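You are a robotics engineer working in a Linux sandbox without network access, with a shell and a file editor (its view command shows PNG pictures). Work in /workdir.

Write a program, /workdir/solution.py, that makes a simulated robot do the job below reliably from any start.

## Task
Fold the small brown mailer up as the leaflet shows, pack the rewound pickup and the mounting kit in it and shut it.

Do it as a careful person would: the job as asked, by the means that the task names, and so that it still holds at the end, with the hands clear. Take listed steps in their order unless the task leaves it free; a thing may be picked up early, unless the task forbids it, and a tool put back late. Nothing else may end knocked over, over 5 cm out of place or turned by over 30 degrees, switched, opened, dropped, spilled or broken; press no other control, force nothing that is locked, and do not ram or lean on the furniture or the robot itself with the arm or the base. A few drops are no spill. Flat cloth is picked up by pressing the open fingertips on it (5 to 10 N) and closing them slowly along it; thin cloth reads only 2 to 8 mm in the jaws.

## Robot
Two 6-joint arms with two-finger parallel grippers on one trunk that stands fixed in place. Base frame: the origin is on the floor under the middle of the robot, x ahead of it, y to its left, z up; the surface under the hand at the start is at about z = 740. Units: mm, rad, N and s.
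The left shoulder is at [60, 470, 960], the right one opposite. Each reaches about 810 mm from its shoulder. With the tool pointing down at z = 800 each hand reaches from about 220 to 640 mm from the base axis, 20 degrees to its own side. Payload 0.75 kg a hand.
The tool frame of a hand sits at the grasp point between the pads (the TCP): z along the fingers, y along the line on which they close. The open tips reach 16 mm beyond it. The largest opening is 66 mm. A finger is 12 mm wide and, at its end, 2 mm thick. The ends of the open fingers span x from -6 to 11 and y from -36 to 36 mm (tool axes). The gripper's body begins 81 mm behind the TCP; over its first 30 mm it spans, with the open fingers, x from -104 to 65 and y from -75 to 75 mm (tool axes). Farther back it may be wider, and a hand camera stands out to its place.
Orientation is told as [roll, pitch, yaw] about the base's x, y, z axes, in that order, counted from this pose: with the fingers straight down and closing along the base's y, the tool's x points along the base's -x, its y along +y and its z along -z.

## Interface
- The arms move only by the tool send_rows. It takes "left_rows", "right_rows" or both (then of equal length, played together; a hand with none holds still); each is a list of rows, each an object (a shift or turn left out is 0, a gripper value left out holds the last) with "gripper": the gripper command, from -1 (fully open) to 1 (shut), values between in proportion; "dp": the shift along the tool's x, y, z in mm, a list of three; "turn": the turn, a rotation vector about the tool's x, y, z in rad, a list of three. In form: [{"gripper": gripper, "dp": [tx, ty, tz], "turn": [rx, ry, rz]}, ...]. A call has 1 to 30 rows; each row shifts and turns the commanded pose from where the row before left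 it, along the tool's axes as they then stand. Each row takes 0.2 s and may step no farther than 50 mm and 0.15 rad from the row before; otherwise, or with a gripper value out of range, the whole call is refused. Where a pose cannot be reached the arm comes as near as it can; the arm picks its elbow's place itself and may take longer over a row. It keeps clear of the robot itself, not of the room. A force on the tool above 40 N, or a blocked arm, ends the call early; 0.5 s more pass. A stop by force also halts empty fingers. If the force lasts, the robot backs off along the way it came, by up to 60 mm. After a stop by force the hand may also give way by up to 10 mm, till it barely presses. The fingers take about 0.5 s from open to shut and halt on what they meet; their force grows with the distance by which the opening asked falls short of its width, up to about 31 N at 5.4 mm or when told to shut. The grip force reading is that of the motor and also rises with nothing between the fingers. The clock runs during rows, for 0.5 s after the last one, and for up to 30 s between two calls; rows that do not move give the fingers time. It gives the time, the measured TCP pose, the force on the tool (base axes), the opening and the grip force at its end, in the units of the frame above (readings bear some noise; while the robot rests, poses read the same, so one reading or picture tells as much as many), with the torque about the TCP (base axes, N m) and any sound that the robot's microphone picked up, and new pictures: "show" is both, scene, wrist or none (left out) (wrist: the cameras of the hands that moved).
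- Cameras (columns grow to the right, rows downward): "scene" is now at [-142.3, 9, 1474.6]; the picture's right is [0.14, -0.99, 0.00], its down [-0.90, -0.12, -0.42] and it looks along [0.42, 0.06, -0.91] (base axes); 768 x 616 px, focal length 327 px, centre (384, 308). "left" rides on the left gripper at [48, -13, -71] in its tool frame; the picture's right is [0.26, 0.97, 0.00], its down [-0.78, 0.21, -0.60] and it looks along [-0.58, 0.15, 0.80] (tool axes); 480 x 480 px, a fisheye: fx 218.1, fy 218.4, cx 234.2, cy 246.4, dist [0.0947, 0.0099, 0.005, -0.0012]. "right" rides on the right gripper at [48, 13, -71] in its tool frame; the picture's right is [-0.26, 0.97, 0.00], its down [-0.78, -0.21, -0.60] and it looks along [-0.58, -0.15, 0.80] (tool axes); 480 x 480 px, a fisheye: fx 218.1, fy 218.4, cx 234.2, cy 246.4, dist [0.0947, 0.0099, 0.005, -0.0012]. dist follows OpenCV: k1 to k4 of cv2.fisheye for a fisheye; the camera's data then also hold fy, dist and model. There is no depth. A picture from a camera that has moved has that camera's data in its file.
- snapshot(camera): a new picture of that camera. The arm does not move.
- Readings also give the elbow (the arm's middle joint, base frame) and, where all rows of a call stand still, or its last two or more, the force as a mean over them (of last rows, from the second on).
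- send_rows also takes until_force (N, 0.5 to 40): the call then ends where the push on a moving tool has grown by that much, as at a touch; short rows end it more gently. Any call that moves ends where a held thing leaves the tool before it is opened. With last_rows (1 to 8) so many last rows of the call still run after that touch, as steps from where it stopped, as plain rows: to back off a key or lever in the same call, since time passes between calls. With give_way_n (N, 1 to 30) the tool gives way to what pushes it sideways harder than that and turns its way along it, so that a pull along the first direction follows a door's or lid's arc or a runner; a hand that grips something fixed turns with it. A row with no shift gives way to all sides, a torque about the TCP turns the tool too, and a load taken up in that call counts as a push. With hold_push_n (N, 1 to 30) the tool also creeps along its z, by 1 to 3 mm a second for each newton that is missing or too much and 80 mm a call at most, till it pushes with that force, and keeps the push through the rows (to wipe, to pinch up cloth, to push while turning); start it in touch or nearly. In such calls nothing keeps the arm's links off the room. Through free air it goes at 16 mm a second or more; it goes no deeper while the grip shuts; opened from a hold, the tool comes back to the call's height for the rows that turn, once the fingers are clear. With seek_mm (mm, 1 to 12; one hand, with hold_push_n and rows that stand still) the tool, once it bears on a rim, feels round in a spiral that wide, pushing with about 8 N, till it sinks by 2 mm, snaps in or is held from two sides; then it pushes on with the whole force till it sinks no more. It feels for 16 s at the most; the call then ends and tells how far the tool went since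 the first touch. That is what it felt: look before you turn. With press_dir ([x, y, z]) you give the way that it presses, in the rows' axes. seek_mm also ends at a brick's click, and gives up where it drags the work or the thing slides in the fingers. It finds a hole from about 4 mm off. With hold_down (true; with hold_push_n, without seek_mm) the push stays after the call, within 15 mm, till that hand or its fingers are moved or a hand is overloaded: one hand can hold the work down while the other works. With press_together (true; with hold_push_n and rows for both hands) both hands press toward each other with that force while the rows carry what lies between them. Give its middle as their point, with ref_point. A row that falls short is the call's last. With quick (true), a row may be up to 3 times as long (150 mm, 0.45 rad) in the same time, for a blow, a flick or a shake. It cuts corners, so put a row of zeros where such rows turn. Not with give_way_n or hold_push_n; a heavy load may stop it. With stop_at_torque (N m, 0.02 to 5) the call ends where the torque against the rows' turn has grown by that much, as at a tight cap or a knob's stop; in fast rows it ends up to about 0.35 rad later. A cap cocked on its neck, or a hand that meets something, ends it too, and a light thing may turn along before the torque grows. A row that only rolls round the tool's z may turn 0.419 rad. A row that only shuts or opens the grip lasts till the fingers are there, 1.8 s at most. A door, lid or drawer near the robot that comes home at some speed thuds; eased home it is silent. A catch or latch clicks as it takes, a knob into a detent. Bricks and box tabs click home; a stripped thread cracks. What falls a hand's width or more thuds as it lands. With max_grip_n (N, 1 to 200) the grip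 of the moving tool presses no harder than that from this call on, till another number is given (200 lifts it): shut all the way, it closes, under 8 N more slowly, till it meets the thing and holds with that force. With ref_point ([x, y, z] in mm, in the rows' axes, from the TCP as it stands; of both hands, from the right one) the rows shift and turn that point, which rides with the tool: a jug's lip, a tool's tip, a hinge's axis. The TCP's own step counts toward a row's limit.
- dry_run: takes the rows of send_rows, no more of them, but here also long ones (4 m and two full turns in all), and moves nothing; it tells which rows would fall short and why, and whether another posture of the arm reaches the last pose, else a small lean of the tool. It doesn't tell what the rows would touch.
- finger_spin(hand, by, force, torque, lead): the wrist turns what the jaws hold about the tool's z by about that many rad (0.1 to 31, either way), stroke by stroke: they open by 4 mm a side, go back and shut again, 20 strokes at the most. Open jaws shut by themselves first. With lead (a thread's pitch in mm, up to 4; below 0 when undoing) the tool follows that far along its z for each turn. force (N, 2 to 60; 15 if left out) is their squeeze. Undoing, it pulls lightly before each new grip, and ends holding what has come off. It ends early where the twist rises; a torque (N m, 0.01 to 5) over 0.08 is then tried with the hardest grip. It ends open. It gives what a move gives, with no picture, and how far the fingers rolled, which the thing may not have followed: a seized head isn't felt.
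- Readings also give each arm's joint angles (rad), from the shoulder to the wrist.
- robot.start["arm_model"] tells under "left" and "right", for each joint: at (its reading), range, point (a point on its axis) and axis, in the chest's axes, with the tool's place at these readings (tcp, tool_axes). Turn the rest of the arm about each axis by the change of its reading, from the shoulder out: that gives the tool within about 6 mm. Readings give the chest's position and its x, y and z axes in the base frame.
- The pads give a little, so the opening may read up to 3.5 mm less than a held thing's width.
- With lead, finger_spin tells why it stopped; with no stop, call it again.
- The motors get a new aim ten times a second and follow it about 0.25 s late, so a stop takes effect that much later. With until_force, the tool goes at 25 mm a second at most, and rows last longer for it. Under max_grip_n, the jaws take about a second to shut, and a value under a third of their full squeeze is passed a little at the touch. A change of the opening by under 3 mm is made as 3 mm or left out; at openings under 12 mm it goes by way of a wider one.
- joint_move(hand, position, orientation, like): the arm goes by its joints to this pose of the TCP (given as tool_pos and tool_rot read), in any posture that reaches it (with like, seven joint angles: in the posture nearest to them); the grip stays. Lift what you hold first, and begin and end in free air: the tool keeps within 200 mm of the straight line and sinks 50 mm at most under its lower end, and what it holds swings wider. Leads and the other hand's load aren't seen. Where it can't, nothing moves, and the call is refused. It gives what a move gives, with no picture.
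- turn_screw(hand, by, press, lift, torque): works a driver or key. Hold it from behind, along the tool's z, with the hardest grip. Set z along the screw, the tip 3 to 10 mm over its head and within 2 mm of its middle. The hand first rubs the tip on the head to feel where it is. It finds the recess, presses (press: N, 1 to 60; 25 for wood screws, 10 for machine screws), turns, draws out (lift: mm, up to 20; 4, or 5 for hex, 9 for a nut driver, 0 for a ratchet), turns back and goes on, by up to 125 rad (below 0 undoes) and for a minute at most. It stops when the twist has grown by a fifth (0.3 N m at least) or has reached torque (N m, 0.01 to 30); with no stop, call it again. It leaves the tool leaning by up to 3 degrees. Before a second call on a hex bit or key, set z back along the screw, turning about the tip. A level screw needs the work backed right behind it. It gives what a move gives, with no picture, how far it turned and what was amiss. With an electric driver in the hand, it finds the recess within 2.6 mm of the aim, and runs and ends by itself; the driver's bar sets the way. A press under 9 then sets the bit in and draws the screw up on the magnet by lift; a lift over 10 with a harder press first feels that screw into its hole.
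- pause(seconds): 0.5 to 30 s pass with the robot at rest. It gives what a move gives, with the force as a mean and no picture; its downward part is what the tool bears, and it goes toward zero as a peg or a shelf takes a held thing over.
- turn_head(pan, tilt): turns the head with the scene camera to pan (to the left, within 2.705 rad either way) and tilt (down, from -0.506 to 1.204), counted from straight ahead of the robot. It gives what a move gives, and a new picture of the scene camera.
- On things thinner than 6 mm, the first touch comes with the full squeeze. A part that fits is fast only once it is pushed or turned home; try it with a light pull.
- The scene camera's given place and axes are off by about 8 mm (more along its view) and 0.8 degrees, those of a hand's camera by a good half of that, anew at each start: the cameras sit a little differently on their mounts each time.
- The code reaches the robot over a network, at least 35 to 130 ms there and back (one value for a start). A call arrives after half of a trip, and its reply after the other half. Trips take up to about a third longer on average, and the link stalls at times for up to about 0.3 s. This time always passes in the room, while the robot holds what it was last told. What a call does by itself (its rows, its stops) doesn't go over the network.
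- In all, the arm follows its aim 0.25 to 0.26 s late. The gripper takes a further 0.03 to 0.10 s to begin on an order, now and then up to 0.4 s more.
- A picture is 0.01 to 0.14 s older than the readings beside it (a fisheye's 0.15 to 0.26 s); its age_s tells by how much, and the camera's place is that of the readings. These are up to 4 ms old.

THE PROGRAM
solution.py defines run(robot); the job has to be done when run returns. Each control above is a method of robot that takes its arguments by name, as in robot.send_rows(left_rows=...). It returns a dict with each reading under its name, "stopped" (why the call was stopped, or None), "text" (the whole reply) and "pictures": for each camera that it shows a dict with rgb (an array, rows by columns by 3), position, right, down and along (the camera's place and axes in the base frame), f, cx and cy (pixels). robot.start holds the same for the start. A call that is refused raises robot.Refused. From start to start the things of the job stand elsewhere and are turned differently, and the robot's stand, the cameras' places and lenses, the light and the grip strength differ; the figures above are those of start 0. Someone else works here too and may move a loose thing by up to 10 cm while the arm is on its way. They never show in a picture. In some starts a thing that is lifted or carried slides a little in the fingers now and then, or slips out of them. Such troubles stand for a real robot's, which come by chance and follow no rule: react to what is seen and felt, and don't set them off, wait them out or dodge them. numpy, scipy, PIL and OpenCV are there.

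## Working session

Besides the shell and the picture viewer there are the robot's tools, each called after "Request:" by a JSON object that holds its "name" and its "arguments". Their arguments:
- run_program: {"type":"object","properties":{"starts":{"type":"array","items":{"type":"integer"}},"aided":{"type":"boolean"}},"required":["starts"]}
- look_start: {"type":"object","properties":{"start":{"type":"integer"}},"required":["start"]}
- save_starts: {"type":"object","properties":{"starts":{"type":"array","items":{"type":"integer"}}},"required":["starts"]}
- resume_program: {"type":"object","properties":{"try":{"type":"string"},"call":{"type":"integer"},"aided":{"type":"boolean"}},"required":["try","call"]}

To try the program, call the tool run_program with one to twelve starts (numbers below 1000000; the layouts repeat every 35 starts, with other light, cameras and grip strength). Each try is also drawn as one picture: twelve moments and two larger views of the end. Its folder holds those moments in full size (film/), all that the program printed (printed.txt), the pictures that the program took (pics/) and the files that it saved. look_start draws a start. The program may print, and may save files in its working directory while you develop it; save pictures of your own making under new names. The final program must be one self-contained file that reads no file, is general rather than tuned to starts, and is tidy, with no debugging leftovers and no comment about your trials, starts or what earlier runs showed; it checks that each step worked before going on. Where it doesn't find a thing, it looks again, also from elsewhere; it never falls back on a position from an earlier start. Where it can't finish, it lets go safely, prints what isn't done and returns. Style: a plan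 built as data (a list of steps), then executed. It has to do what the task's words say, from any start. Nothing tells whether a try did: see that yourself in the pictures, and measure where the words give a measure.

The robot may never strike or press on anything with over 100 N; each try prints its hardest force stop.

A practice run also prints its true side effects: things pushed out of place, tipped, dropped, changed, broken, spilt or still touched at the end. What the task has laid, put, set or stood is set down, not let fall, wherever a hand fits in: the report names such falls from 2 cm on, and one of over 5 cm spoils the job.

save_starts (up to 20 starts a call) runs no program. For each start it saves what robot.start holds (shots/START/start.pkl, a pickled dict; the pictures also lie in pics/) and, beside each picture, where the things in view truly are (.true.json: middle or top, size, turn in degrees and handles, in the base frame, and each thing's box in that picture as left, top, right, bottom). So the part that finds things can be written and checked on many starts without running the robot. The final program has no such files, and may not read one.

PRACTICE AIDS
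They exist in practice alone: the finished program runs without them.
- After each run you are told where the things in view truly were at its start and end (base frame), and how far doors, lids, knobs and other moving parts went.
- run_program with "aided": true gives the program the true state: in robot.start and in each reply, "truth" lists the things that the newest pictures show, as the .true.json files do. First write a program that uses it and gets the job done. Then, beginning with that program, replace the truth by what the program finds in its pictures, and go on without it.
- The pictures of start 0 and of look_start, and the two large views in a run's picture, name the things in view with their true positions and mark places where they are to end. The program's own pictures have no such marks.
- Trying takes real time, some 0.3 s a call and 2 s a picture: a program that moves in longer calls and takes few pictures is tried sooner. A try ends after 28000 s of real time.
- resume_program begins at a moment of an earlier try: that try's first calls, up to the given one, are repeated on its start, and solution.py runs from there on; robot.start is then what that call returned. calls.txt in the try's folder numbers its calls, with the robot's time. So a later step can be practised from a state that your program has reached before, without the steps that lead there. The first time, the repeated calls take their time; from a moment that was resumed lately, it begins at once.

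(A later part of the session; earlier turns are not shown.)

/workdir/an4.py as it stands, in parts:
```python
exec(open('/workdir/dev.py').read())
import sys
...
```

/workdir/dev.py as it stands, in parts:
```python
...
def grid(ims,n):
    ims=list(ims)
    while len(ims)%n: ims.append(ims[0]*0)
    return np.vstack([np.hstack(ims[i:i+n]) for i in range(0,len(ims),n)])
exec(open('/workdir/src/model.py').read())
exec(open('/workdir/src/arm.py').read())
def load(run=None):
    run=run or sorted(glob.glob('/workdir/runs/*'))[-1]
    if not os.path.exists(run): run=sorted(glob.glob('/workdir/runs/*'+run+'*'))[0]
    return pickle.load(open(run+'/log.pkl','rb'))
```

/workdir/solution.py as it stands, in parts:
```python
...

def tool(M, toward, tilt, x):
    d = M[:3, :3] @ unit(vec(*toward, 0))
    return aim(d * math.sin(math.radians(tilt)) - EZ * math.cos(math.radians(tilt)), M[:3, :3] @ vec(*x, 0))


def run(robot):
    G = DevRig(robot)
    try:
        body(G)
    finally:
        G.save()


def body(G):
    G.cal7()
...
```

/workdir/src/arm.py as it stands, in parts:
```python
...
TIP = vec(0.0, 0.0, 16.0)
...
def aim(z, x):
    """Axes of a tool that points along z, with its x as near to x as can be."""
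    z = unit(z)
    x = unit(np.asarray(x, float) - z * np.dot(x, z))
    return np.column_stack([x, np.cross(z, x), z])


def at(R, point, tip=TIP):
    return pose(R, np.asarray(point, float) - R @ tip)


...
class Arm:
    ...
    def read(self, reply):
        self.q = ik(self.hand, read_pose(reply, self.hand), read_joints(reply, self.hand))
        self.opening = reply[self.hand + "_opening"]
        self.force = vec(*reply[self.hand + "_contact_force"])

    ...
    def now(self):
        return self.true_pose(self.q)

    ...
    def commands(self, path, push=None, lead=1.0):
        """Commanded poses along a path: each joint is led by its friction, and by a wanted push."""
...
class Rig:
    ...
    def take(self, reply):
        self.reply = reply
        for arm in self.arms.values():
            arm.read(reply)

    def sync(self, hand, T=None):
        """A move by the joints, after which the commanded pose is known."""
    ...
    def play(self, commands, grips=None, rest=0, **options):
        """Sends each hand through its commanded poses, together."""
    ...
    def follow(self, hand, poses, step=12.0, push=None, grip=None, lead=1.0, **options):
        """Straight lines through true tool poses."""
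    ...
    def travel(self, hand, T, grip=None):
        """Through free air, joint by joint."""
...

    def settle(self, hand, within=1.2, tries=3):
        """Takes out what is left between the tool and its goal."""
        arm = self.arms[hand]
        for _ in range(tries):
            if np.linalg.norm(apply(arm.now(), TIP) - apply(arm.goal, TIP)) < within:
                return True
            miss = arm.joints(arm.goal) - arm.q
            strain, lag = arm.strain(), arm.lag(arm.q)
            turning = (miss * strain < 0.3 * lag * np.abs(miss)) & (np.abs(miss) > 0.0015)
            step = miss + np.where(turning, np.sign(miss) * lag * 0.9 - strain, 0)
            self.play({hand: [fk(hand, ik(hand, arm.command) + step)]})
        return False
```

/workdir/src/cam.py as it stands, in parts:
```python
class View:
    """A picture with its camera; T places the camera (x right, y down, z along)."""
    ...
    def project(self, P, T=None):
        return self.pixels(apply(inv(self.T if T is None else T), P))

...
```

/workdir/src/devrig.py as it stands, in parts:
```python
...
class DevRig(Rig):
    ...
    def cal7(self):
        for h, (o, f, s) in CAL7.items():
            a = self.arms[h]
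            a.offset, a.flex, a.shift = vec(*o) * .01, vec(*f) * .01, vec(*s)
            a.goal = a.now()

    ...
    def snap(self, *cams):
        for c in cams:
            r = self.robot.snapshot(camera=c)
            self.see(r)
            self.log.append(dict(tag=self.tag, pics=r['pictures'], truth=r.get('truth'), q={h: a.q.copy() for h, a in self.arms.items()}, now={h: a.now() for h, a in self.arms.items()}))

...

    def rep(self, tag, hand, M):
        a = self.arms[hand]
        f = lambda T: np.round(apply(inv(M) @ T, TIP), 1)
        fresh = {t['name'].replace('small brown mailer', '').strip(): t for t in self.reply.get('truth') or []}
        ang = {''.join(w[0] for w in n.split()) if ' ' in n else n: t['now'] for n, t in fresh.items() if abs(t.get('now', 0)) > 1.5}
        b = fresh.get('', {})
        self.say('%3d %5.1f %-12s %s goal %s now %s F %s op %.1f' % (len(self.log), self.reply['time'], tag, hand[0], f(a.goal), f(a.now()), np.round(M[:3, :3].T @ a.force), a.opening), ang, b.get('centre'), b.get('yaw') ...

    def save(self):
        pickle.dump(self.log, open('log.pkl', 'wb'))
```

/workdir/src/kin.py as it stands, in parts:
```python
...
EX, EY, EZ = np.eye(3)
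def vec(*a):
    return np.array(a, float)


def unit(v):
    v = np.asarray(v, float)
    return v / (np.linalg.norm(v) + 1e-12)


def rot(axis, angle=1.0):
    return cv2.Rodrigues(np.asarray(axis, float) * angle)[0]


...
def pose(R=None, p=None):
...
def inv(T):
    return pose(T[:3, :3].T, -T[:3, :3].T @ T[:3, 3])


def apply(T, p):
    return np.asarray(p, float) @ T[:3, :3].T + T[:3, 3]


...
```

```bash
cd /workdir && d=$(ls -d runs/* | tail -1); echo $d; cat $d/out.txt
```

```text
runs/007_start7
  1   1.6 sync         l goal [-150.   73.   90.] now [-150.4   67.8   76.9] F [ 6. 11. -6.] op 65.9 {} [302.0, 68.0, 741.0] -88.0 0
  2   3.8 sync         r goal [50. 80. 60.] now [52.2 80.  56.4] F [-1.  3.  5.] op 65.9 {} [302.0, 68.0, 741.0] -88.0 0
  3   5.2 low          r goal [50. 80. 15.] now [49.7 81.  16.1] F [ 6. -5.  7.] op 0.0 {} [302.0, 68.0, 741.0] -88.0 0
  5   6.8 settled      r goal [50. 80. 15.] now [50.  79.6 14.7] F [ 1. -1. -8.] op 0.0 {} [302.0, 68.0, 741.0] -88.0 0
  6   8.1 hold         r goal [50. 80.  5.] now [51.8 78.   5.9] F [ 8. -8. 20.] op 0.0 {} [303.0, 69.0, 742.0] -88.0 0
  8   9.6 over         l goal [-136.   75.   25.] now [-134.6   76.5   25.4] F [-4. -2.  6.] op 0.0 {} [303.0, 69.0, 742.0] -88.0 0
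 10  11.2 settled      l goal [-136.   75.   25.] now [-136.4   74.5   25.8] F [ 1. -0. -7.] op 0.0 {} [303.0, 69.0, 742.0] -88.0 0
 11  12.5 down         l goal [-136.   75.   -0.] now [-137.8   72.8    0.4] F [-12. -14.  20.] op 0.0 {} [303.0, 69.0, 742.0] -88.0 0
   !! stopped in row 4 (left hand): the force on the tool passed its limit at 40 N (the readings are from after the stop); the commanded pose is now the measured one []
 13  13.9 in           l goal [-135.1   73.9    2.9] now [-135.1   73.9    2.9] F [ 3.  3. -0.] op 0.0 {} [303.0, 69.0, 742.0] -88.0 0
 16  16.2 lift         l goal [-118.   75.   12.] now [-118.2   78.1   16. ] F [-1. -0. -9.] op 0.0 {} [304.0, 69.0, 742.0] -88.0 0
 18  18.3 arc 45       l goal [-104.4   75.    26.4] now [-104.6   78.2   31. ] F [-1. -1. -8.] op 0.0 {} [304.0, 69.0, 742.0] -88.0 0
 19  20.1 back         l goal [-113.3   75.    10.9] now [-115.5   77.4   14. ] F [1. 1. 4.] op 0.0 {} [304.0, 69.0, 742.0] -88.0 0
 20  23.6 wait         l goal [-113.3   75.    10.9] now [-116.3   76.7   13.1] F [ 1. -2.  3.] op 0.0 {} [304.0, 69.0, 742.0] -88.0 0
 21  25.4 arc 75       l goal [-88.9  75.   35.3] now [-89.4  78.4  39.7] F [-4. -5. -2.] op 0.0 {} [304.0, 69.0, 742.0] -88.0 0
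 22  27.0 back         l goal [-113.3   75.    10.9] now [-113.    77.4   14.3] F [2. 2. 5.] op 0.0 {} [304.0, 69.0, 742.0] -88.0 0
 23  30.6 wait         l goal [-113.3   75.    10.9] now [-115.1   77.6   12.4] F [-0. -2.  4.] op 0.0 {} [304.0, 69.0, 742.0] -88.0 0
 24  33.3 arc 100      l goal [-74.  75.  36.] now [-74.8  79.5  39.9] F [-7. -8.  3.] op 0.0 {} [304.0, 69.0, 742.0] -88.0 0
 25  35.7 back         l goal [-109.9   75.    19.2] now [-110.6   77.5   22.9] F [2. 2. 5.] op 0.0 {} [304.0, 69.0, 742.0] -88.0 0
 26  39.2 wait         l goal [-109.9   75.    19.2] now [-111.3   77.5   22.2] F [2. 2. 4.] op 0.0 {} [304.0, 69.0, 742.0] -88.0 0
 27  42.0 arc 125      l goal [-60.2  75.   30.3] now [-60.7  79.   34.3] F [-5. -6.  5.] op 0.0 {} [304.0, 69.0, 742.0] -88.0 0
 28  44.4 back         l goal [-99.8  75.   30.3] now [-100.1   77.7   35.1] F [ 5.  7. -2.] op 0.0 {} [304.0, 69.0, 742.0] -88.0 0
 29  47.9 wait         l goal [-99.8  75.   30.3] now [-100.7   77.6   34.8] F [ 4.  4. -0.] op 0.0 {} [304.0, 69.0, 742.0] -88.0 0
 30  50.7 arc 145      l goal [-51.7  75.   21.8] now [-51.5  77.5  27.2] F [-8. -6.  5.] op 0.0 {} [304.0, 69.0, 742.0] -88.0 0
 31  53.1 back         l goal [-88.9  75.   35.3] now [-89.2  76.5  39.9] F [ 7.  9. -7.] op 0.0 {} [304.0, 69.0, 742.0] -88.0 0
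 32  56.6 wait         l goal [-88.9  75.   35.3] now [-89.9  76.8  40.3] F [ 5.  7. -6.] op 0.0 {} [304.0, 69.0, 742.0] -88.0 0
 38  61.6 hold         r goal [50. -0.  5.] now [51.1 -1.   6.7] F [11. -6. 14.] op 0.0 {} [304.0, 71.0, 741.0] -88.0 0
 39  63.4 over         l goal [-215.7  -25.    25. ] now [-215.8  -21.    28.7] F [ 4.  9. -8.] op 0.0 {} [305.0, 72.0, 741.0] -88.0 0
 41  64.9 settled      l goal [-215.7  -25.    25. ] now [-215.6  -25.1   25.1] F [-4. -7.  4.] op 0.0 {} [305.0, 72.0, 741.0] -88.0 0
 42  66.3 down         l goal [-215.7  -25.    -0. ] now [-218.3  -22.5    1.4] F [-3. -7. 10.] op 0.0 {} [305.0, 73.0, 741.0] -88.0 0
   !! stopped in row 3 (left hand): the force on the tool passed its limit at 52 N (the readings are from after the stop); the commanded pose is now the measured one []
 44  67.5 in           l goal [-218.1  -22.4    1.4] now [-218.1  -22.4    1.4] F [ 1. -4.  1.] op 0.0 {} [305.0, 73.0, 741.0] -88.0 0
 47  70.0 lift         l goal [-197.7  -25.    12. ] now [-195.3  -22.1   16.5] F [-2. -1. -9.] op 0.0 {} [305.0, 73.0, 741.0] -88.0 0
 49  72.2 arc 45       l goal [-175.9  -25.    35.6] now [-174.7  -21.7   40.1] F [-2. -0. -9.] op 0.0 {} [305.0, 73.0, 741.0] -88.0 0
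 50  73.8 back         l goal [-188.2  -25.    14.3] now [-187.3  -23.6   17.4] F [2. 1. 4.] op 0.0 {} [305.0, 73.0, 742.0] -88.0 0
 51  77.3 wait         l goal [-188.2  -25.    14.3] now [-188.2  -23.8   16.5] F [1. 0. 4.] op 0.0 {} [305.0, 73.0, 742.0] -88.0 0
 52  80.1 arc 75       l goal [-154.6  -25.    47.9] now [-153.8  -22.6   52.6] F [-2.  1. -9.] op 0.0 {} [305.0, 73.0, 742.0] -88.0 0
 53  82.5 back         l goal [-188.2  -25.    14.3] now [-186.4  -24.1   16.8] F [2. 2. 5.] op 0.0 {} [305.0, 73.0, 742.0] -88.0 0
 54  86.0 wait         l goal [-188.2  -25.    14.3] now [-187.1  -24.4   15.7] F [ 0. -1.  5.] op 0.0 {} [305.0, 73.0, 742.0] -88.0 0
 55  88.8 arc 100      l goal [-134.   -25.    48.8] now [-132.2  -22.5   52.2] F [-6. -5.  4.] op 0.0 {} [305.0, 73.0, 742.0] -88.0 0
 56  91.2 back         l goal [-183.5  -25.    25.8] now [-182.2  -24.7   29. ] F [2. 2. 6.] op 0.0 {} [305.0, 73.0, 742.0] -88.0 0
 57  94.8 wait         l goal [-183.5  -25.    25.8] now [-182.7  -24.9   28.6] F [ 0. -2.  4.] op 0.0 {} [305.0, 73.0, 742.0] -88.0 0
 62 116.9 wait         l goal [-215.7  -25.    70. ] now [-213.5  -19.8   77.2] F [ 2.  3. -5.] op 0.0 {} [305.0, 73.0, 742.0] -88.0 0
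```

```bash
cd /workdir && python3 - <<'E'
s=open('/workdir/src/arm.py').read()
s=s.replace('''    def settle(self''','''    def relax(self, hand, push=None):
        """Commands the place where the arm stands, so that it presses with the given push only."""
        arm = self.arms[hand]
        arm.goal = arm.now()
        return self.play({hand: arm.commands([arm.goal], push, lead=0.0)})

    def settle(self''')
s+='''

def jaws(opening):
    return 1.0 - opening / 33.0
'''
open('/workdir/src/arm.py','w').write(s)
s=open('/workdir/src/devrig.py').read()
s=s.replace("def rep(self, tag, hand, M):","def rep(self, tag, hand, M, finger=0):").replace("apply(inv(M) @ T, TIP)","apply(inv(M) @ T, TIP + EY * finger * a.opening / 2)")
s+='''

def tool(M, toward, tilt, x):
    d = M[:3, :3] @ unit(vec(*toward, 0))
    return aim(d * math.sin(math.radians(tilt)) - EZ * math.cos(math.radians(tilt)), M[:3, :3] @ vec(*x, 0))


def run(robot):
    G = DevRig(robot)
    try:
        body(G)
    finally:
        G.save()
'''
open('/workdir/src/devrig.py','w').write(s)
E
cat > src/e2.py <<'E'


def body(G):
    G.cal7()
    M = pose(rot(EZ, math.radians(-87.9)), [302, 68, 740])
    P = lambda *p: apply(M, p)
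    Rr = tool(M, (-1, 0.3), 40, (1, 0))
    Rl = tool(M, (1, 0), 15, (0, -1))
    f = -np.sign(Rl[:, 1] @ M[:3, 0])
    G.sync('left', at(Rl, P(-150, 73, 90)))
    G.sync('right', at(Rr, P(60, 80, 60)))
    G.follow('right', [at(Rr, P(60, 80, 15))], grip=1)
    G.follow('right', [at(Rr, P(60, 80, 2))], step=6); G.rep('touch', 'right', M)
    G.relax('right', -EZ * 10); G.rep('hold', 'right', M)

    def scoop(edge, hinge, y, overs):
        M[:2, 3] = G.M()[:2, 3]
        tip = TIP + EY * f * 33
        rep = lambda t: G.rep(t, 'left', M, f)
        G.travel('left', at(Rl, P(edge - 5, y, 15), tip), grip=-1); rep('over')
        G.settle('left'); rep('settled')
        G.follow('left', [at(Rl, P(edge - 5, y, -3), tip)], step=6); rep('down')
        G.relax('left'); rep('relax')
        G.snap('left')
        G.play({}, {'left': jaws(44)}, rest=4, max_grip_n=4); rep('closed')
        G.snap('left')
        A = G.arms['left'].goal
        for h in (5, 10, 20):
            G.follow('left', [pose(None, EZ * h) @ A], step=3); rep('lift')
        G.snap('left', 'scene')
        G.play({}, {'left': jaws(66)}, rest=0)
        r = (hinge - edge) * 0.7
        arc = lambda a: at(Rl, P(hinge - r * math.cos(math.radians(a)), y, 2 + r * math.sin(math.radians(a))), tip)
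        G.follow('left', [at(Rl, P(edge - 2, y, 5), tip), at(Rl, P(edge + 10, y, 7), tip)], step=8); rep('under')
        last = 20
        for over in overs:
            G.follow('left', [arc(a) for a in np.linspace(last, over, 6)], step=8); rep('arc %d' % over)
            G.follow('left', [arc(a) for a in np.linspace(over, max(over - 70, 12), 5)], step=10); rep('back')
            G.take(G.robot.pause(seconds=3)); rep('wait')
            last = max(over - 70, 12)
        G.snap('left', 'scene')
        G.follow('left', [at(Rl, P(edge - 10, y, 70), tip)], step=25)

    scoop(-126, -80, 75, (45, 75, 100, 125))
    G.follow('right', [at(Rr, P(60, 80, 30)), at(Rr, P(60, 0, 30))], step=20)
    G.follow('right', [at(Rr, P(60, 0, 2))], step=8); G.rep('touch', 'right', M)
    G.relax('right', -EZ * 10); G.rep('hold', 'right', M)
    scoop(-205.7, -130, -25, (45, 75, 100))
E
./mk kin.py cam.py model.py arm.py devrig.py e2.py
```

```text
(no output)
```

Request:
{"name": "run_program", "arguments": {"starts": [7], "aided": true}}

```text
start 7: the program ran to its end; ended at 99 s after 65 calls; force stops 0; side effects: pickup mailer is still touched; picture: runs/008_start7/film.png
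truly, at the start (base frame, mm): small brown mailer middle [302.0, 68.0, 741.0], turned -88.0 degrees; rewound pickup middle [410.0, -174.0, 756.0], turned 130.0 degrees; small brown mailer inside top [306.0, 68.0, 743.0], turned -88.0 degrees; mounting kit middle [347.0, -226.0, 756.0], turned 130.0 degrees; small brown mailer back wall middle [383.0, 71.0, 741.0], turned to -0.0 degrees (shut 90.0, open 0.0); small brown mailer left back ear middle [378.0, 173.0, 741.0], turned to 0.0 degrees (shut 90.0, open 0.0); small brown mailer left outer wall middle [298.0, 181.0, 741.0], turned to -0.0 degrees (shut 90.0, open 0.0); small brown mailer front wall middle [222.0, 65.0, 741.0], turned to 0.0 degrees (shut 90.0, open 0.0); small brown mailer left wall top middle [297.0, 214.0, 741.0], turned to -0.0 degrees (shut 90.0, open 0.0); small brown mailer left front ear middle [219.0, 168.0, 741.0], turned to -0.0 degrees (shut 90.0, open 0.0); small brown mailer lid middle [463.0, 74.0, 741.0], turned to -0.0 degrees (shut 90.0, open 0.0); small brown mailer right back ear middle [385.0, -31.0, 741.0], turned to 0.0 degrees (shut 90.0, open 0.0); small brown mailer left lid wing middle [459.0, 167.0, 741.0], turned to 0.0 degrees (shut 90.0, open 0.0); small brown mailer left inner wall middle [296.0, 246.0, 741.0], turned to -0.0 degrees (shut 90.0, open 0.0); small brown mailer right outer wall middle [306.0, -45.0, 741.0], turned to -0.0 degrees (shut 90.0, open 0.0); small brown mailer right front ear middle [226.0, -37.0, 741.0], turned to -0.0 degrees (shut 90.0, open 0.0)
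truly, at the end (base frame, mm): small brown mailer middle [303.0, 69.0, 741.0], turned -88.0 degrees; small brown mailer inside top [307.0, 69.0, 743.0], turned -88.0 degrees; mounting kit middle [347.0, -226.0, 756.0], turned 130.0 degrees; small brown mailer right outer wall middle [307.0, -44.0, 742.0], turned to 0.0 degrees (shut 90.0, open 0.0); small brown mailer right wall top middle [308.0, -77.0, 742.0], turned to -0.0 degrees (shut 90.0, open 0.0); small brown mailer right front ear middle [227.0, -36.0, 742.0], turned to 0.0 degrees (shut 90.0, open 0.0); small brown mailer right back ear middle [386.0, -31.0, 742.0], turned to 0.0 degrees (shut 90.0, open 0.0); small brown mailer left inner wall middle [297.0, 247.0, 742.0], turned to -0.0 degrees (shut 90.0, open 0.0); small brown mailer left wall top middle [298.0, 215.0, 742.0], turned to -0.0 degrees (shut 90.0, open 0.0); small brown mailer front wall middle [222.0, 66.0, 742.0], turned to 0.0 degrees (shut 90.0, open 0.0); small brown mailer right inner wall middle [309.0, -109.0, 742.0], turned to -0.0 degrees (shut 90.0, open 0.0); small brown mailer back wall middle [384.0, 72.0, 741.0], turned to 0.0 degrees (shut 90.0, open 0.0); small brown mailer left outer wall middle [299.0, 182.0, 742.0], turned to 0.0 degrees (shut 90.0, open 0.0); small brown mailer left front ear middle [220.0, 169.0, 742.0], turned to 0.0 degrees (shut 90.0, open 0.0); small brown mailer left back ear middle [379.0, 174.0, 742.0], turned to 0.2 degrees (shut 90.0, open 0.0); small brown mailer right lid wing middle [467.0, -19.0, 742.0], turned to 0.0 degrees (shut 90.0, open 0.0)
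truly, parts that move: small brown mailer back wall turns from 90 (shut) to 0 (open) degrees: -0 at the start, -0 to -0 on the way, 0 at the end; small brown mailer left back ear turns from 90 (shut) to 0 (open) degrees: 0 at the start, 0 to 0.6 on the way, 0.2 at the end; small brown mailer left outer wall turns from 90 (shut) to 0 (open) degrees: -0 at the start, -0 to -0 on the way, 0 at the end; small brown mailer front wall turns from 90 (shut) to 0 (open) degrees: 0 at the start, 0 to 0 on the way, 0 at the end; small brown mailer left wall top turns from 90 (shut) to 0 (open) degrees: -0 at the start, -0 to -0 on the way, -0 at the end; small brown mailer left front ear turns from 90 (shut) to 0 (open) degrees: -0 at the start, -0 to -0 on the way, 0 at the end; small brown mailer lid turns from 90 (shut) to 0 (open) degrees: -0 at the start, -0 to -0 on the way, 0 at the end; small brown mailer right back ear turns from 90 (shut) to 0 (open) degrees: 0 at the start, 0 to 0 on the way, 0 at the end
```

```bash
cd /workdir && d=$(ls -d runs/* | tail -1); echo $d; cat $d/out.txt; cat > pics.py <<'E'
exec(open('/workdir/dev.py').read())
import sys
L=load(sys.argv[1] if sys.argv[1]!='-' else None);ims=[]
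S=int(sys.argv[3]) if len(sys.argv)>3 else 400
for i,d in enumerate(L):
    for c,p in d.get('pics',{}).items():
        im=p['rgb']
        if c=='scene':
            u=View(p).project([320,100,780]).astype(int);im=im[max(u[1]-130,0):max(u[1]-130,0)+240,u[0]-120:u[0]+120]
        im=cv2.resize(im,(S,S),interpolation=cv2.INTER_AREA if c!='scene' else cv2.INTER_CUBIC).copy()
        cv2.putText(im,'%d %s %s'%(i+1,c[0],d['tag']),(3,16),0,.55,(0,255,255),2);ims.append(im)
a,b=(sys.argv[2].split(':') if len(sys.argv)>2 else ('',''))
ims=ims[int(a or 0):int(b or 999)]
save('a',grid(ims,max(1,min(len(ims),1700//S))))
E
python3 pics.py - : 330
```

```text
runs/008_start7
  4   6.6 touch        r goal [60. 80.  2.] now [58.7 81.4  7.1] F [10. -9. 11.] op 0.0 {} [303.0, 70.0, 742.0] -88.0 0
  5   7.5 hold         r goal [58.7 81.4  7.1] now [58.7 81.5  6.8] F [-9.  9.  4.] op 0.0 {} [303.0, 70.0, 742.0] -88.0 0
  6   8.5 over         l goal [-131.   75.   15.] now [-130.1   76.6   16.4] F [-7. -7.  5.] op 65.9 {} [303.0, 70.0, 742.0] -88.0 0
  9  10.8 settled      l goal [-131.   75.   15.] now [-134.    72.8   14.8] F [0. 0. 4.] op 65.9 {} [303.0, 70.0, 742.0] -88.0 0
 10  12.0 down         l goal [-131.   75.   -3.] now [-130.1   76.3    0. ] F [-6. -6. 13.] op 65.9 {} [303.0, 70.0, 742.0] -88.0 0
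 11  12.7 relax        l goal [-130.1   76.3    0. ] now [-1.30e+02  7.62e+01 -1.00e-01] F [2. 5. 3.] op 65.9 {} [303.0, 69.0, 742.0] -88.0 0
 13  15.8 closed       l goal [-119.5   76.2    2.9] now [-124.4   78.4    1.8] F [-4.  2. -0.] op 43.9 {} [303.0, 69.0, 742.0] -88.0 0
 15  16.8 lift         l goal [-119.1   76.2    8. ] now [-119.7   77.9    7.6] F [-1.  1. -8.] op 43.2 {} [303.0, 69.0, 742.0] -88.0 0
 16  17.8 lift         l goal [-119.1   76.2   13. ] now [-119.4   76.2   11.8] F [ 7.  9. -9.] op 43.2 {} [303.0, 69.0, 742.0] -88.0 0
 17  19.1 lift         l goal [-119.1   76.2   23. ] now [-119.7   75.    21.1] F [-0. -1. -8.] op 43.2 {} [303.0, 69.0, 742.0] -88.0 0
 21  22.5 under        l goal [-116.   75.    7.] now [-115.2   75.1    6.5] F [-8. -7.  3.] op 65.9 {} [303.0, 69.0, 742.0] -88.0 0
 22  24.4 arc 45       l goal [-102.7   75.    24.8] now [-102.8   75.3   24.6] F [-0.  0. -9.] op 65.9 {} [303.0, 68.0, 742.0] -88.0 0
 23  26.0 back         l goal [-111.4   75.     8.7] now [-111.6   75.3    8. ] F [2. 1. 5.] op 65.9 {} [303.0, 68.0, 742.0] -88.0 0
 24  29.6 wait         l goal [-111.4   75.     8.7] now [-112.5   74.9    7. ] F [ 1. -0.  4.] op 65.9 {} [303.0, 68.0, 742.0] -88.0 0
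 25  31.3 arc 75       l goal [-88.3  75.   33.1] now [-88.2  75.4  33.2] F [-10.  -9.   3.] op 65.9 {} [303.0, 68.0, 742.0] -88.0 0
 26  32.9 back         l goal [-111.4   75.     8.7] now [-112.2   74.6    9.1] F [2. 1. 5.] op 65.9 {} [303.0, 68.0, 742.0] -88.0 0
 27  36.5 wait         l goal [-111.4   75.     8.7] now [-112.9   74.6    7.8] F [1. 1. 4.] op 65.9 {} [303.0, 68.0, 742.0] -88.0 0
 28  39.2 arc 100      l goal [-74.4  75.   33.7] now [-74.5  76.3  33.9] F [-10. -10.   3.] op 65.9 {} [303.0, 68.0, 742.0] -88.0 0
 29  40.8 back         l goal [-107.8   75.    18.1] now [-106.3   74.4   17.8] F [2. 1. 5.] op 65.9 {} [303.0, 68.0, 742.0] -88.0 0
 30  44.4 wait         l goal [-107.8   75.    18.1] now [-107.6   73.7   15.9] F [-0. -2.  4.] op 65.9 {} [303.0, 68.0, 742.0] -88.0 0
 31  47.2 arc 125      l goal [-61.5  75.   28.4] now [-61.2  75.4  28.8] F [-10.  -8.   2.] op 65.9 {} [303.0, 68.0, 742.0] -88.0 0
 32  48.8 back         l goal [-98.4  75.   28.4] now [-97.9  75.6  27.5] F [10. 11. -6.] op 65.9 {} [302.0, 68.0, 742.0] -88.0 0
 33  52.3 wait         l goal [-98.4  75.   28.4] now [-98.6  75.4  28.2] F [ 9.  8. -7.] op 65.9 {} [302.0, 68.0, 742.0] -88.0 0
 38  57.2 touch        r goal [60. -0.  2.] now [56.9  1.1  8. ] F [11. -6. 13.] op 0.0 {} [303.0, 70.0, 741.0] -88.0 0
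 39  58.2 hold         r goal [56.9  1.1  8. ] now [57.2  1.   7.8] F [-7.  3.  5.] op 0.0 {} [303.0, 70.0, 741.0] -88.0 0
 40  59.5 over         l goal [-210.7  -25.    15. ] now [-209.7  -23.6   14.9] F [ 4.  8. -8.] op 65.9 {} [303.0, 70.0, 741.0] -88.0 0
 41  60.3 settled      l goal [-210.7  -25.    15. ] now [-211.1  -25.9   14.3] F [ 5.  8. -6.] op 65.9 {} [303.0, 70.0, 741.0] -88.0 0
 42  61.4 down         l goal [-210.7  -25.    -3. ] now [-211.9  -26.8    0. ] F [-10.  -4.  31.] op 65.9 {} [303.0, 70.0, 741.0] -88.0 0
 43  62.2 relax        l goal [-211.9  -26.8    0. ] now [-2.12e+02 -2.71e+01 -1.00e-01] F [-1.  0.  0.] op 65.9 {} [303.0, 70.0, 741.0] -88.0 0
 45  65.0 closed       l goal [-201.6  -26.7    2.8] now [-201.6  -27.2    2.7] F [ 0. -1. -3.] op 44.6 {} [303.0, 70.0, 741.0] -88.0 0
 47  66.1 lift         l goal [-201.6  -26.7    7.8] now [-201.   -26.9    7.5] F [  5.   6. -10.] op 44.6 {} [303.0, 70.0, 741.0] -88.0 0
 48  67.0 lift         l goal [-201.6  -26.7   12.8] now [-202.5  -28.    12.8] F [  5.   3. -10.] op 44.6 {} [303.0, 70.0, 741.0] -88.0 0
 49  68.4 lift         l goal [-201.6  -26.7   22.8] now [-201.1  -25.    23.9] F [ 0.  0. -9.] op 44.6 {} [303.0, 69.0, 741.0] -88.0 0
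 53  72.0 under        l goal [-195.7  -25.     7. ] now [-196.5  -25.1    6.1] F [-6. -6.  4.] op 65.9 {} [303.0, 69.0, 741.0] -88.0 0
 54  74.2 arc 45       l goal [-167.4  -25.    39.5] now [-166.8  -24.6   39.6] F [-1.  1. -8.] op 65.9 {} [303.0, 69.0, 741.0] -88.0 0
 55  75.7 back         l goal [-181.8  -25.    13. ] now [-182.6  -25.    12.2] F [2. 2. 6.] op 65.9 {} [303.0, 69.0, 741.0] -88.0 0
 56  79.3 wait         l goal [-181.8  -25.    13. ] now [-183.2  -25.7   11.3] F [2. 0. 5.] op 65.9 {} [303.0, 69.0, 741.0] -88.0 0
 57  82.0 arc 75       l goal [-143.7  -25.    53.2] now [-143.1  -24.8   52.8] F [-8. -5.  2.] op 65.9 {} [303.0, 69.0, 741.0] -88.0 0
 58  84.4 back         l goal [-181.8  -25.    13. ] now [-182.6  -25.2   13. ] F [2. 1. 6.] op 65.9 {} [303.0, 69.0, 741.0] -88.0 0
 59  88.0 wait         l goal [-181.8  -25.    13. ] now [-183.2  -25.7   12.2] F [1. 1. 6.] op 65.9 {} [303.0, 69.0, 741.0] -88.0 0
 60  91.7 arc 100      l goal [-120.8  -25.    54.2] now [-120.8  -24.3   53.1] F [-8. -6.  2.] op 65.9 {} [303.0, 69.0, 741.0] -88.0 0
 61  94.1 back         l goal [-175.8  -25.    28.5] now [-176.8  -24.2   27.5] F [2. 2. 5.] op 65.9 {} [303.0, 69.0, 741.0] -88.0 0
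 62  97.7 wait         l goal [-175.8  -25.    28.5] now [-177.5  -24.8   27. ] F [1. 1. 5.] op 65.9 {} [303.0, 69.0, 741.0] -88.0 0
```

View /workdir/v/a.png

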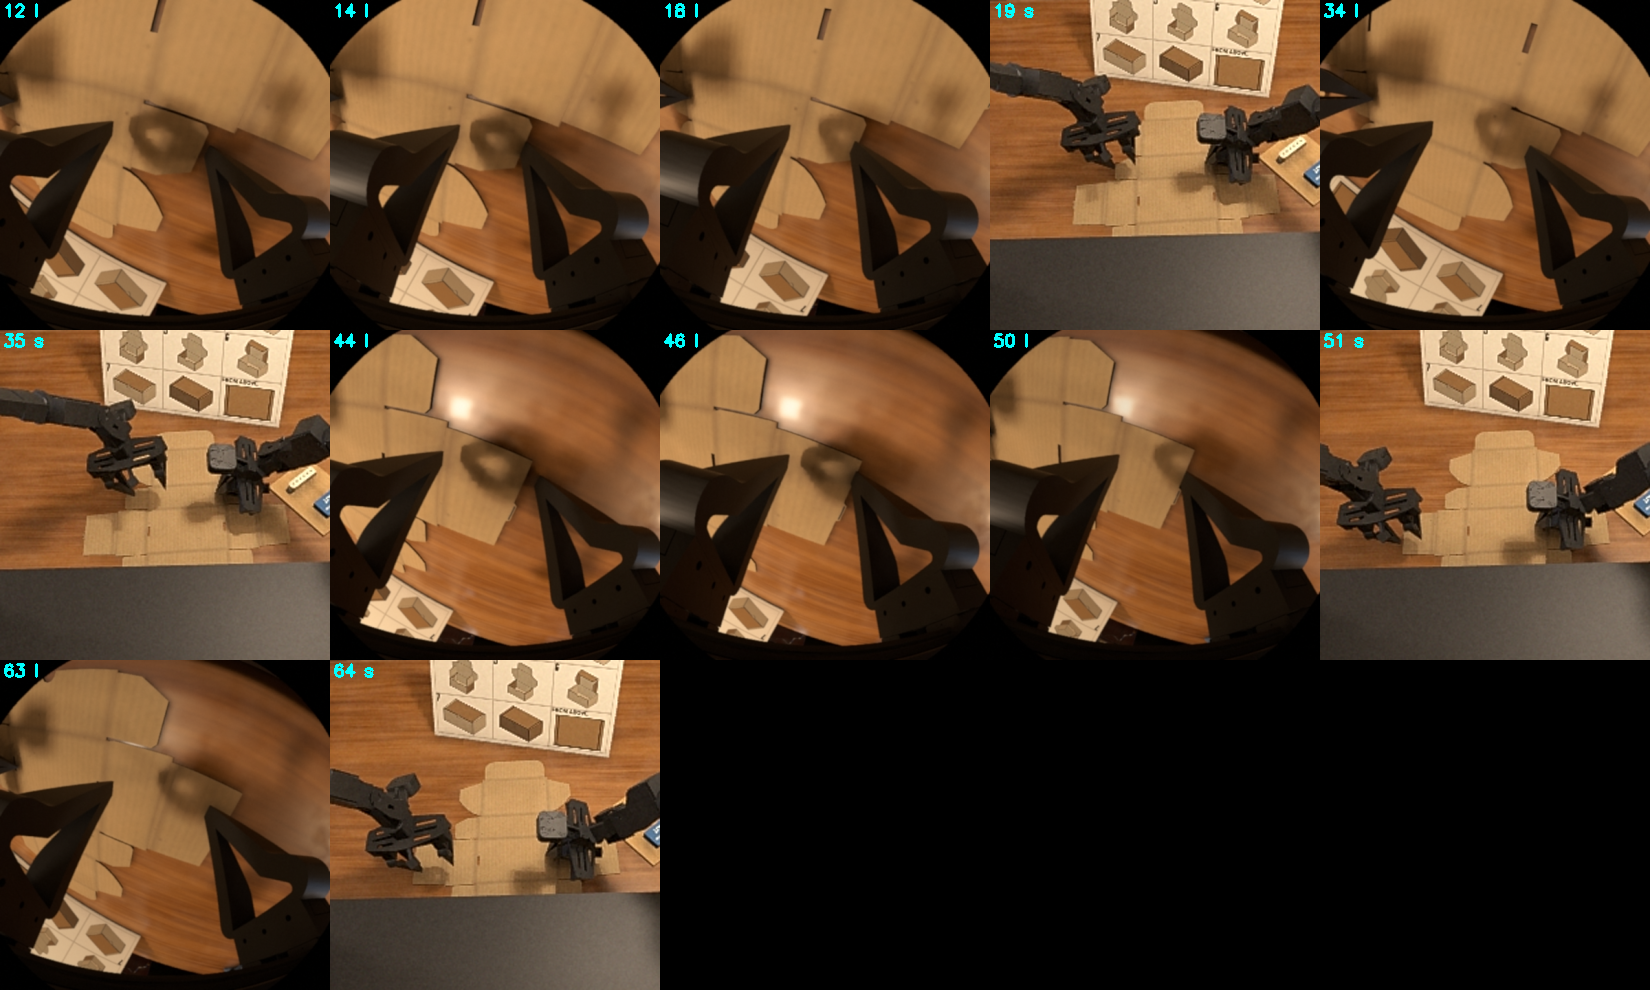

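```bash
cd /workdir && cat src/kin.py src/cam.py src/model.py
```

```text
import math
import numpy as np
import cv2

SIDE = {"left": 1.0, "right": -1.0}
UPPER = math.hypot(60.0, 300.0)
CRANK = math.atan2(60.0, 300.0)
FOREARM = 300.0
HAND = 199.8
LOW = np.array([-3.054, -1.815, 0.035, -3.054, -1.832, -3.054])
HIGH = np.array([3.054, 1.221, 3.106, 3.054, 2.199, 3.054])
EX, EY, EZ = np.eye(3)


def vec(*a):
    return np.array(a, float)


def unit(v):
    v = np.asarray(v, float)
    return v / (np.linalg.norm(v) + 1e-12)


def rot(axis, angle=1.0):
    return cv2.Rodrigues(np.asarray(axis, float) * angle)[0]


def rotvec(R):
    v = vec(R[2, 1] - R[1, 2], R[0, 2] - R[2, 0], R[1, 0] - R[0, 1]) / 2
    s, c = np.linalg.norm(v), (np.trace(R) - 1) / 2
    if s < 1e-6 and c < 0:
        return cv2.Rodrigues(R)[0].ravel()
    return v * (math.atan2(s, c) / s) if s > 1e-12 else v


def pose(R=None, p=None):
    T = np.eye(4)
    if R is not None:
        T[:3, :3] = R
    if p is not None:
        T[:3, 3] = p
    return T


def inv(T):
    return pose(T[:3, :3].T, -T[:3, :3].T @ T[:3, 3])


def apply(T, p):
    return np.asarray(p, float) @ T[:3, :3].T + T[:3, 3]


def wrap(a):
    return (a + math.pi) % (2 * math.pi) - math.pi


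def read_pose(reply, hand):
    r, p, y = reply[hand + "_tool_rot"]
    R = rot(EZ, y) @ rot(EY, p) @ rot(EX, r) @ np.diag([-1.0, 1.0, -1.0])
    return pose(R, reply[hand + "_tool_pos"])


def read_joints(reply, hand):
    q = np.delete(np.array(reply[hand + "_joint angles"], float), 2)
    q[[0, 3, 5]] *= -SIDE[hand]
    return q


def shoulder(hand):
    return vec(60.0, 470.0 * SIDE[hand], 960.0)


def chain(hand, q):
    """The tool's pose, and each joint's axis and a point on it."""
    R1 = rot(EZ, q[0])
    s = shoulder(hand)
    elbow = s + R1 @ vec(math.sin(q[1] + CRANK), 0, math.cos(q[1] + CRANK)) * UPPER
    R3 = R1 @ rot(EY, q[1] + q[2])
    wrist = elbow + R3[:, 2] * FOREARM
    R4 = R3 @ rot(EZ, q[3])
    R = R4 @ rot(EY, q[4]) @ rot(EZ, q[5])
    axes = np.array([EZ, R1[:, 1], R1[:, 1], R3[:, 2], R4[:, 1], R[:, 2]])
    return pose(R, wrist + R[:, 2] * HAND), axes, np.array([s, s, elbow, wrist, wrist, wrist])


def fk(hand, q):
    return chain(hand, q)[0]


def jacobian(hand, q):
    T, axes, points = chain(hand, q)
    return np.vstack([np.cross(axes, T[:3, 3] - points).T, axes.T])


def ik(hand, T, near=None):
    """Joint angles for a tool pose, elbow up; they may lie outside the joints' ranges."""
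    w = T[:3, 3] - T[:3, 2] * HAND - shoulder(hand)
    r, d = math.hypot(w[0], w[1]), np.linalg.norm(w)
    bend = math.acos(np.clip((d * d - UPPER ** 2 - FOREARM ** 2) / (2 * UPPER * FOREARM), -1, 1))
    lean = math.atan2(r, w[2]) - math.atan2(FOREARM * math.sin(bend), UPPER + FOREARM * math.cos(bend))
    q = np.zeros(6)
    q[:3] = math.atan2(w[1], w[0]), lean - CRANK, bend + CRANK
    M = (rot(EZ, q[0]) @ rot(EY, q[1] + q[2])).T @ T[:3, :3]
    q[3:] = math.atan2(M[1, 2], M[0, 2]), math.acos(np.clip(M[2, 2], -1, 1)), math.atan2(M[2, 1], -M[2, 0])
    if near is not None:
        q[5] = near[5] + wrap(q[5] - near[5])
    return q


class View:
    """A picture with its camera; T places the camera (x right, y down, z along)."""

    def __init__(self, pic):
        self.rgb = np.ascontiguousarray(pic["rgb"])
        U, _, Vt = np.linalg.svd(np.column_stack([pic["right"], pic["down"], pic["along"]]))
        self.T = pose(U @ Vt, pic["position"])
        self.f = vec(pic["f"], pic.get("fy", pic["f"]))
        self.c = vec(pic["cx"], pic["cy"])
        self.dist = pic.get("dist")

    def pixels(self, P):
        """Pixels of points given in the camera's own frame."""
        P = np.asarray(P, float)
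        if self.dist is None:
            return P[..., :2] / np.maximum(P[..., 2:], 1e-3) * self.f + self.c
        r = np.hypot(P[..., 0], P[..., 1]) + 1e-9
        a = np.minimum(np.arctan2(r, P[..., 2]), 1.6)
        k, s = self.dist, a * a
        a = a * (1 + s * (k[0] + s * (k[1] + s * (k[2] + s * k[3]))))
        return P[..., :2] * (a / r)[..., None] * self.f + self.c

    def project(self, P, T=None):
        return self.pixels(apply(inv(self.T if T is None else T), P))

    def rays(self, uv):
        """Unit rays through pixels, in the camera's own frame."""
        m = (np.asarray(uv, float) - self.c) / self.f
        r = np.linalg.norm(m, axis=-1) + 1e-9
        if self.dist is None:
            a = np.arctan(r)
        else:
            k, a = self.dist, r.copy()
            for _ in range(12):
                s = a * a
                a = r / (1 + s * (k[0] + s * (k[1] + s * (k[2] + s * k[3]))))
        return np.concatenate([m * (np.sin(a) / r)[..., None], np.cos(a)[..., None]], axis=-1)


# The blank in its own frame: origin under the base's middle, X to the right, Y toward the lid.
CARD = 3.0


def mirrored(half):
    return half + [(-x, y) for x, y in half[::-1]]


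def cut_out():
    """name: (parent, point on the crease, crease axis, outline)."""
    notch = [(10 * math.cos(a), -110.3 + 10 * math.sin(a)) for a in np.radians([0, 30, 60])]
    corner = [(47 + 19 * math.cos(a), 242.5 + 19 * math.sin(a)) for a in np.radians([0, 22, 45, 68, 90])]
    panels = {
        "base": (None, (0, 0), (1, 0), mirrored([(83.2, -51.5), (83.2, 51.5)])),
        "front": ("base", (0, -51.5), (-1, 0), mirrored(notch[::-1] + [(80, -110.3), (80, -51.5)])),
        "back": ("base", (0, 51.5), (1, 0), mirrored([(80, 51.5), (80, 110.4)])),
        "lid": ("back", (0, 110.4), (1, 0), mirrored([(72, 110.4), (72, 210.1)])),
        "tuck": ("lid", (0, 210.1), (1, 0), mirrored([(66, 210.1)] + corner)),
    }
    ear = [(80, 54.2), (122, 54.2), (126, 58), (126, 92), (102, 106.2), (80, 107.6)]
    wing = [(72, 113), (79, 113.6), (88, 118), (97, 124.5), (107, 135.5), (114, 145), (120.3, 155),
            (120.3, 185), (72, 202)]
    for side, s in (("left", -1), ("right", 1)):
        for name, parent, x, outline in (
                ("outer", "base", 83.2, [(83.2, -52.3), (141.6, -52.3), (141.6, 52.3), (83.2, 52.3)]),
                ("top", side + " outer", 142.3, [(141.6, -48.3), (149, -48.3), (149, 48.3), (141.6, 48.3)]),
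                ("inner", side + " top", 149, [(149, -48.3), (205.7, -45.3), (205.7, 45.3), (149, 48.3)]),
                ("back ear", "back", 80, ear),
                ("front ear", "front", 80, [(x, -y) for x, y in ear[::-1]]),
                ("wing", "lid", 72, wing)):
            panels[side + " " + name] = (parent, (s * x, 0), (0, -s), [(s * x, y) for x, y in outline[::s]])
    return panels


PANELS = cut_out()
```

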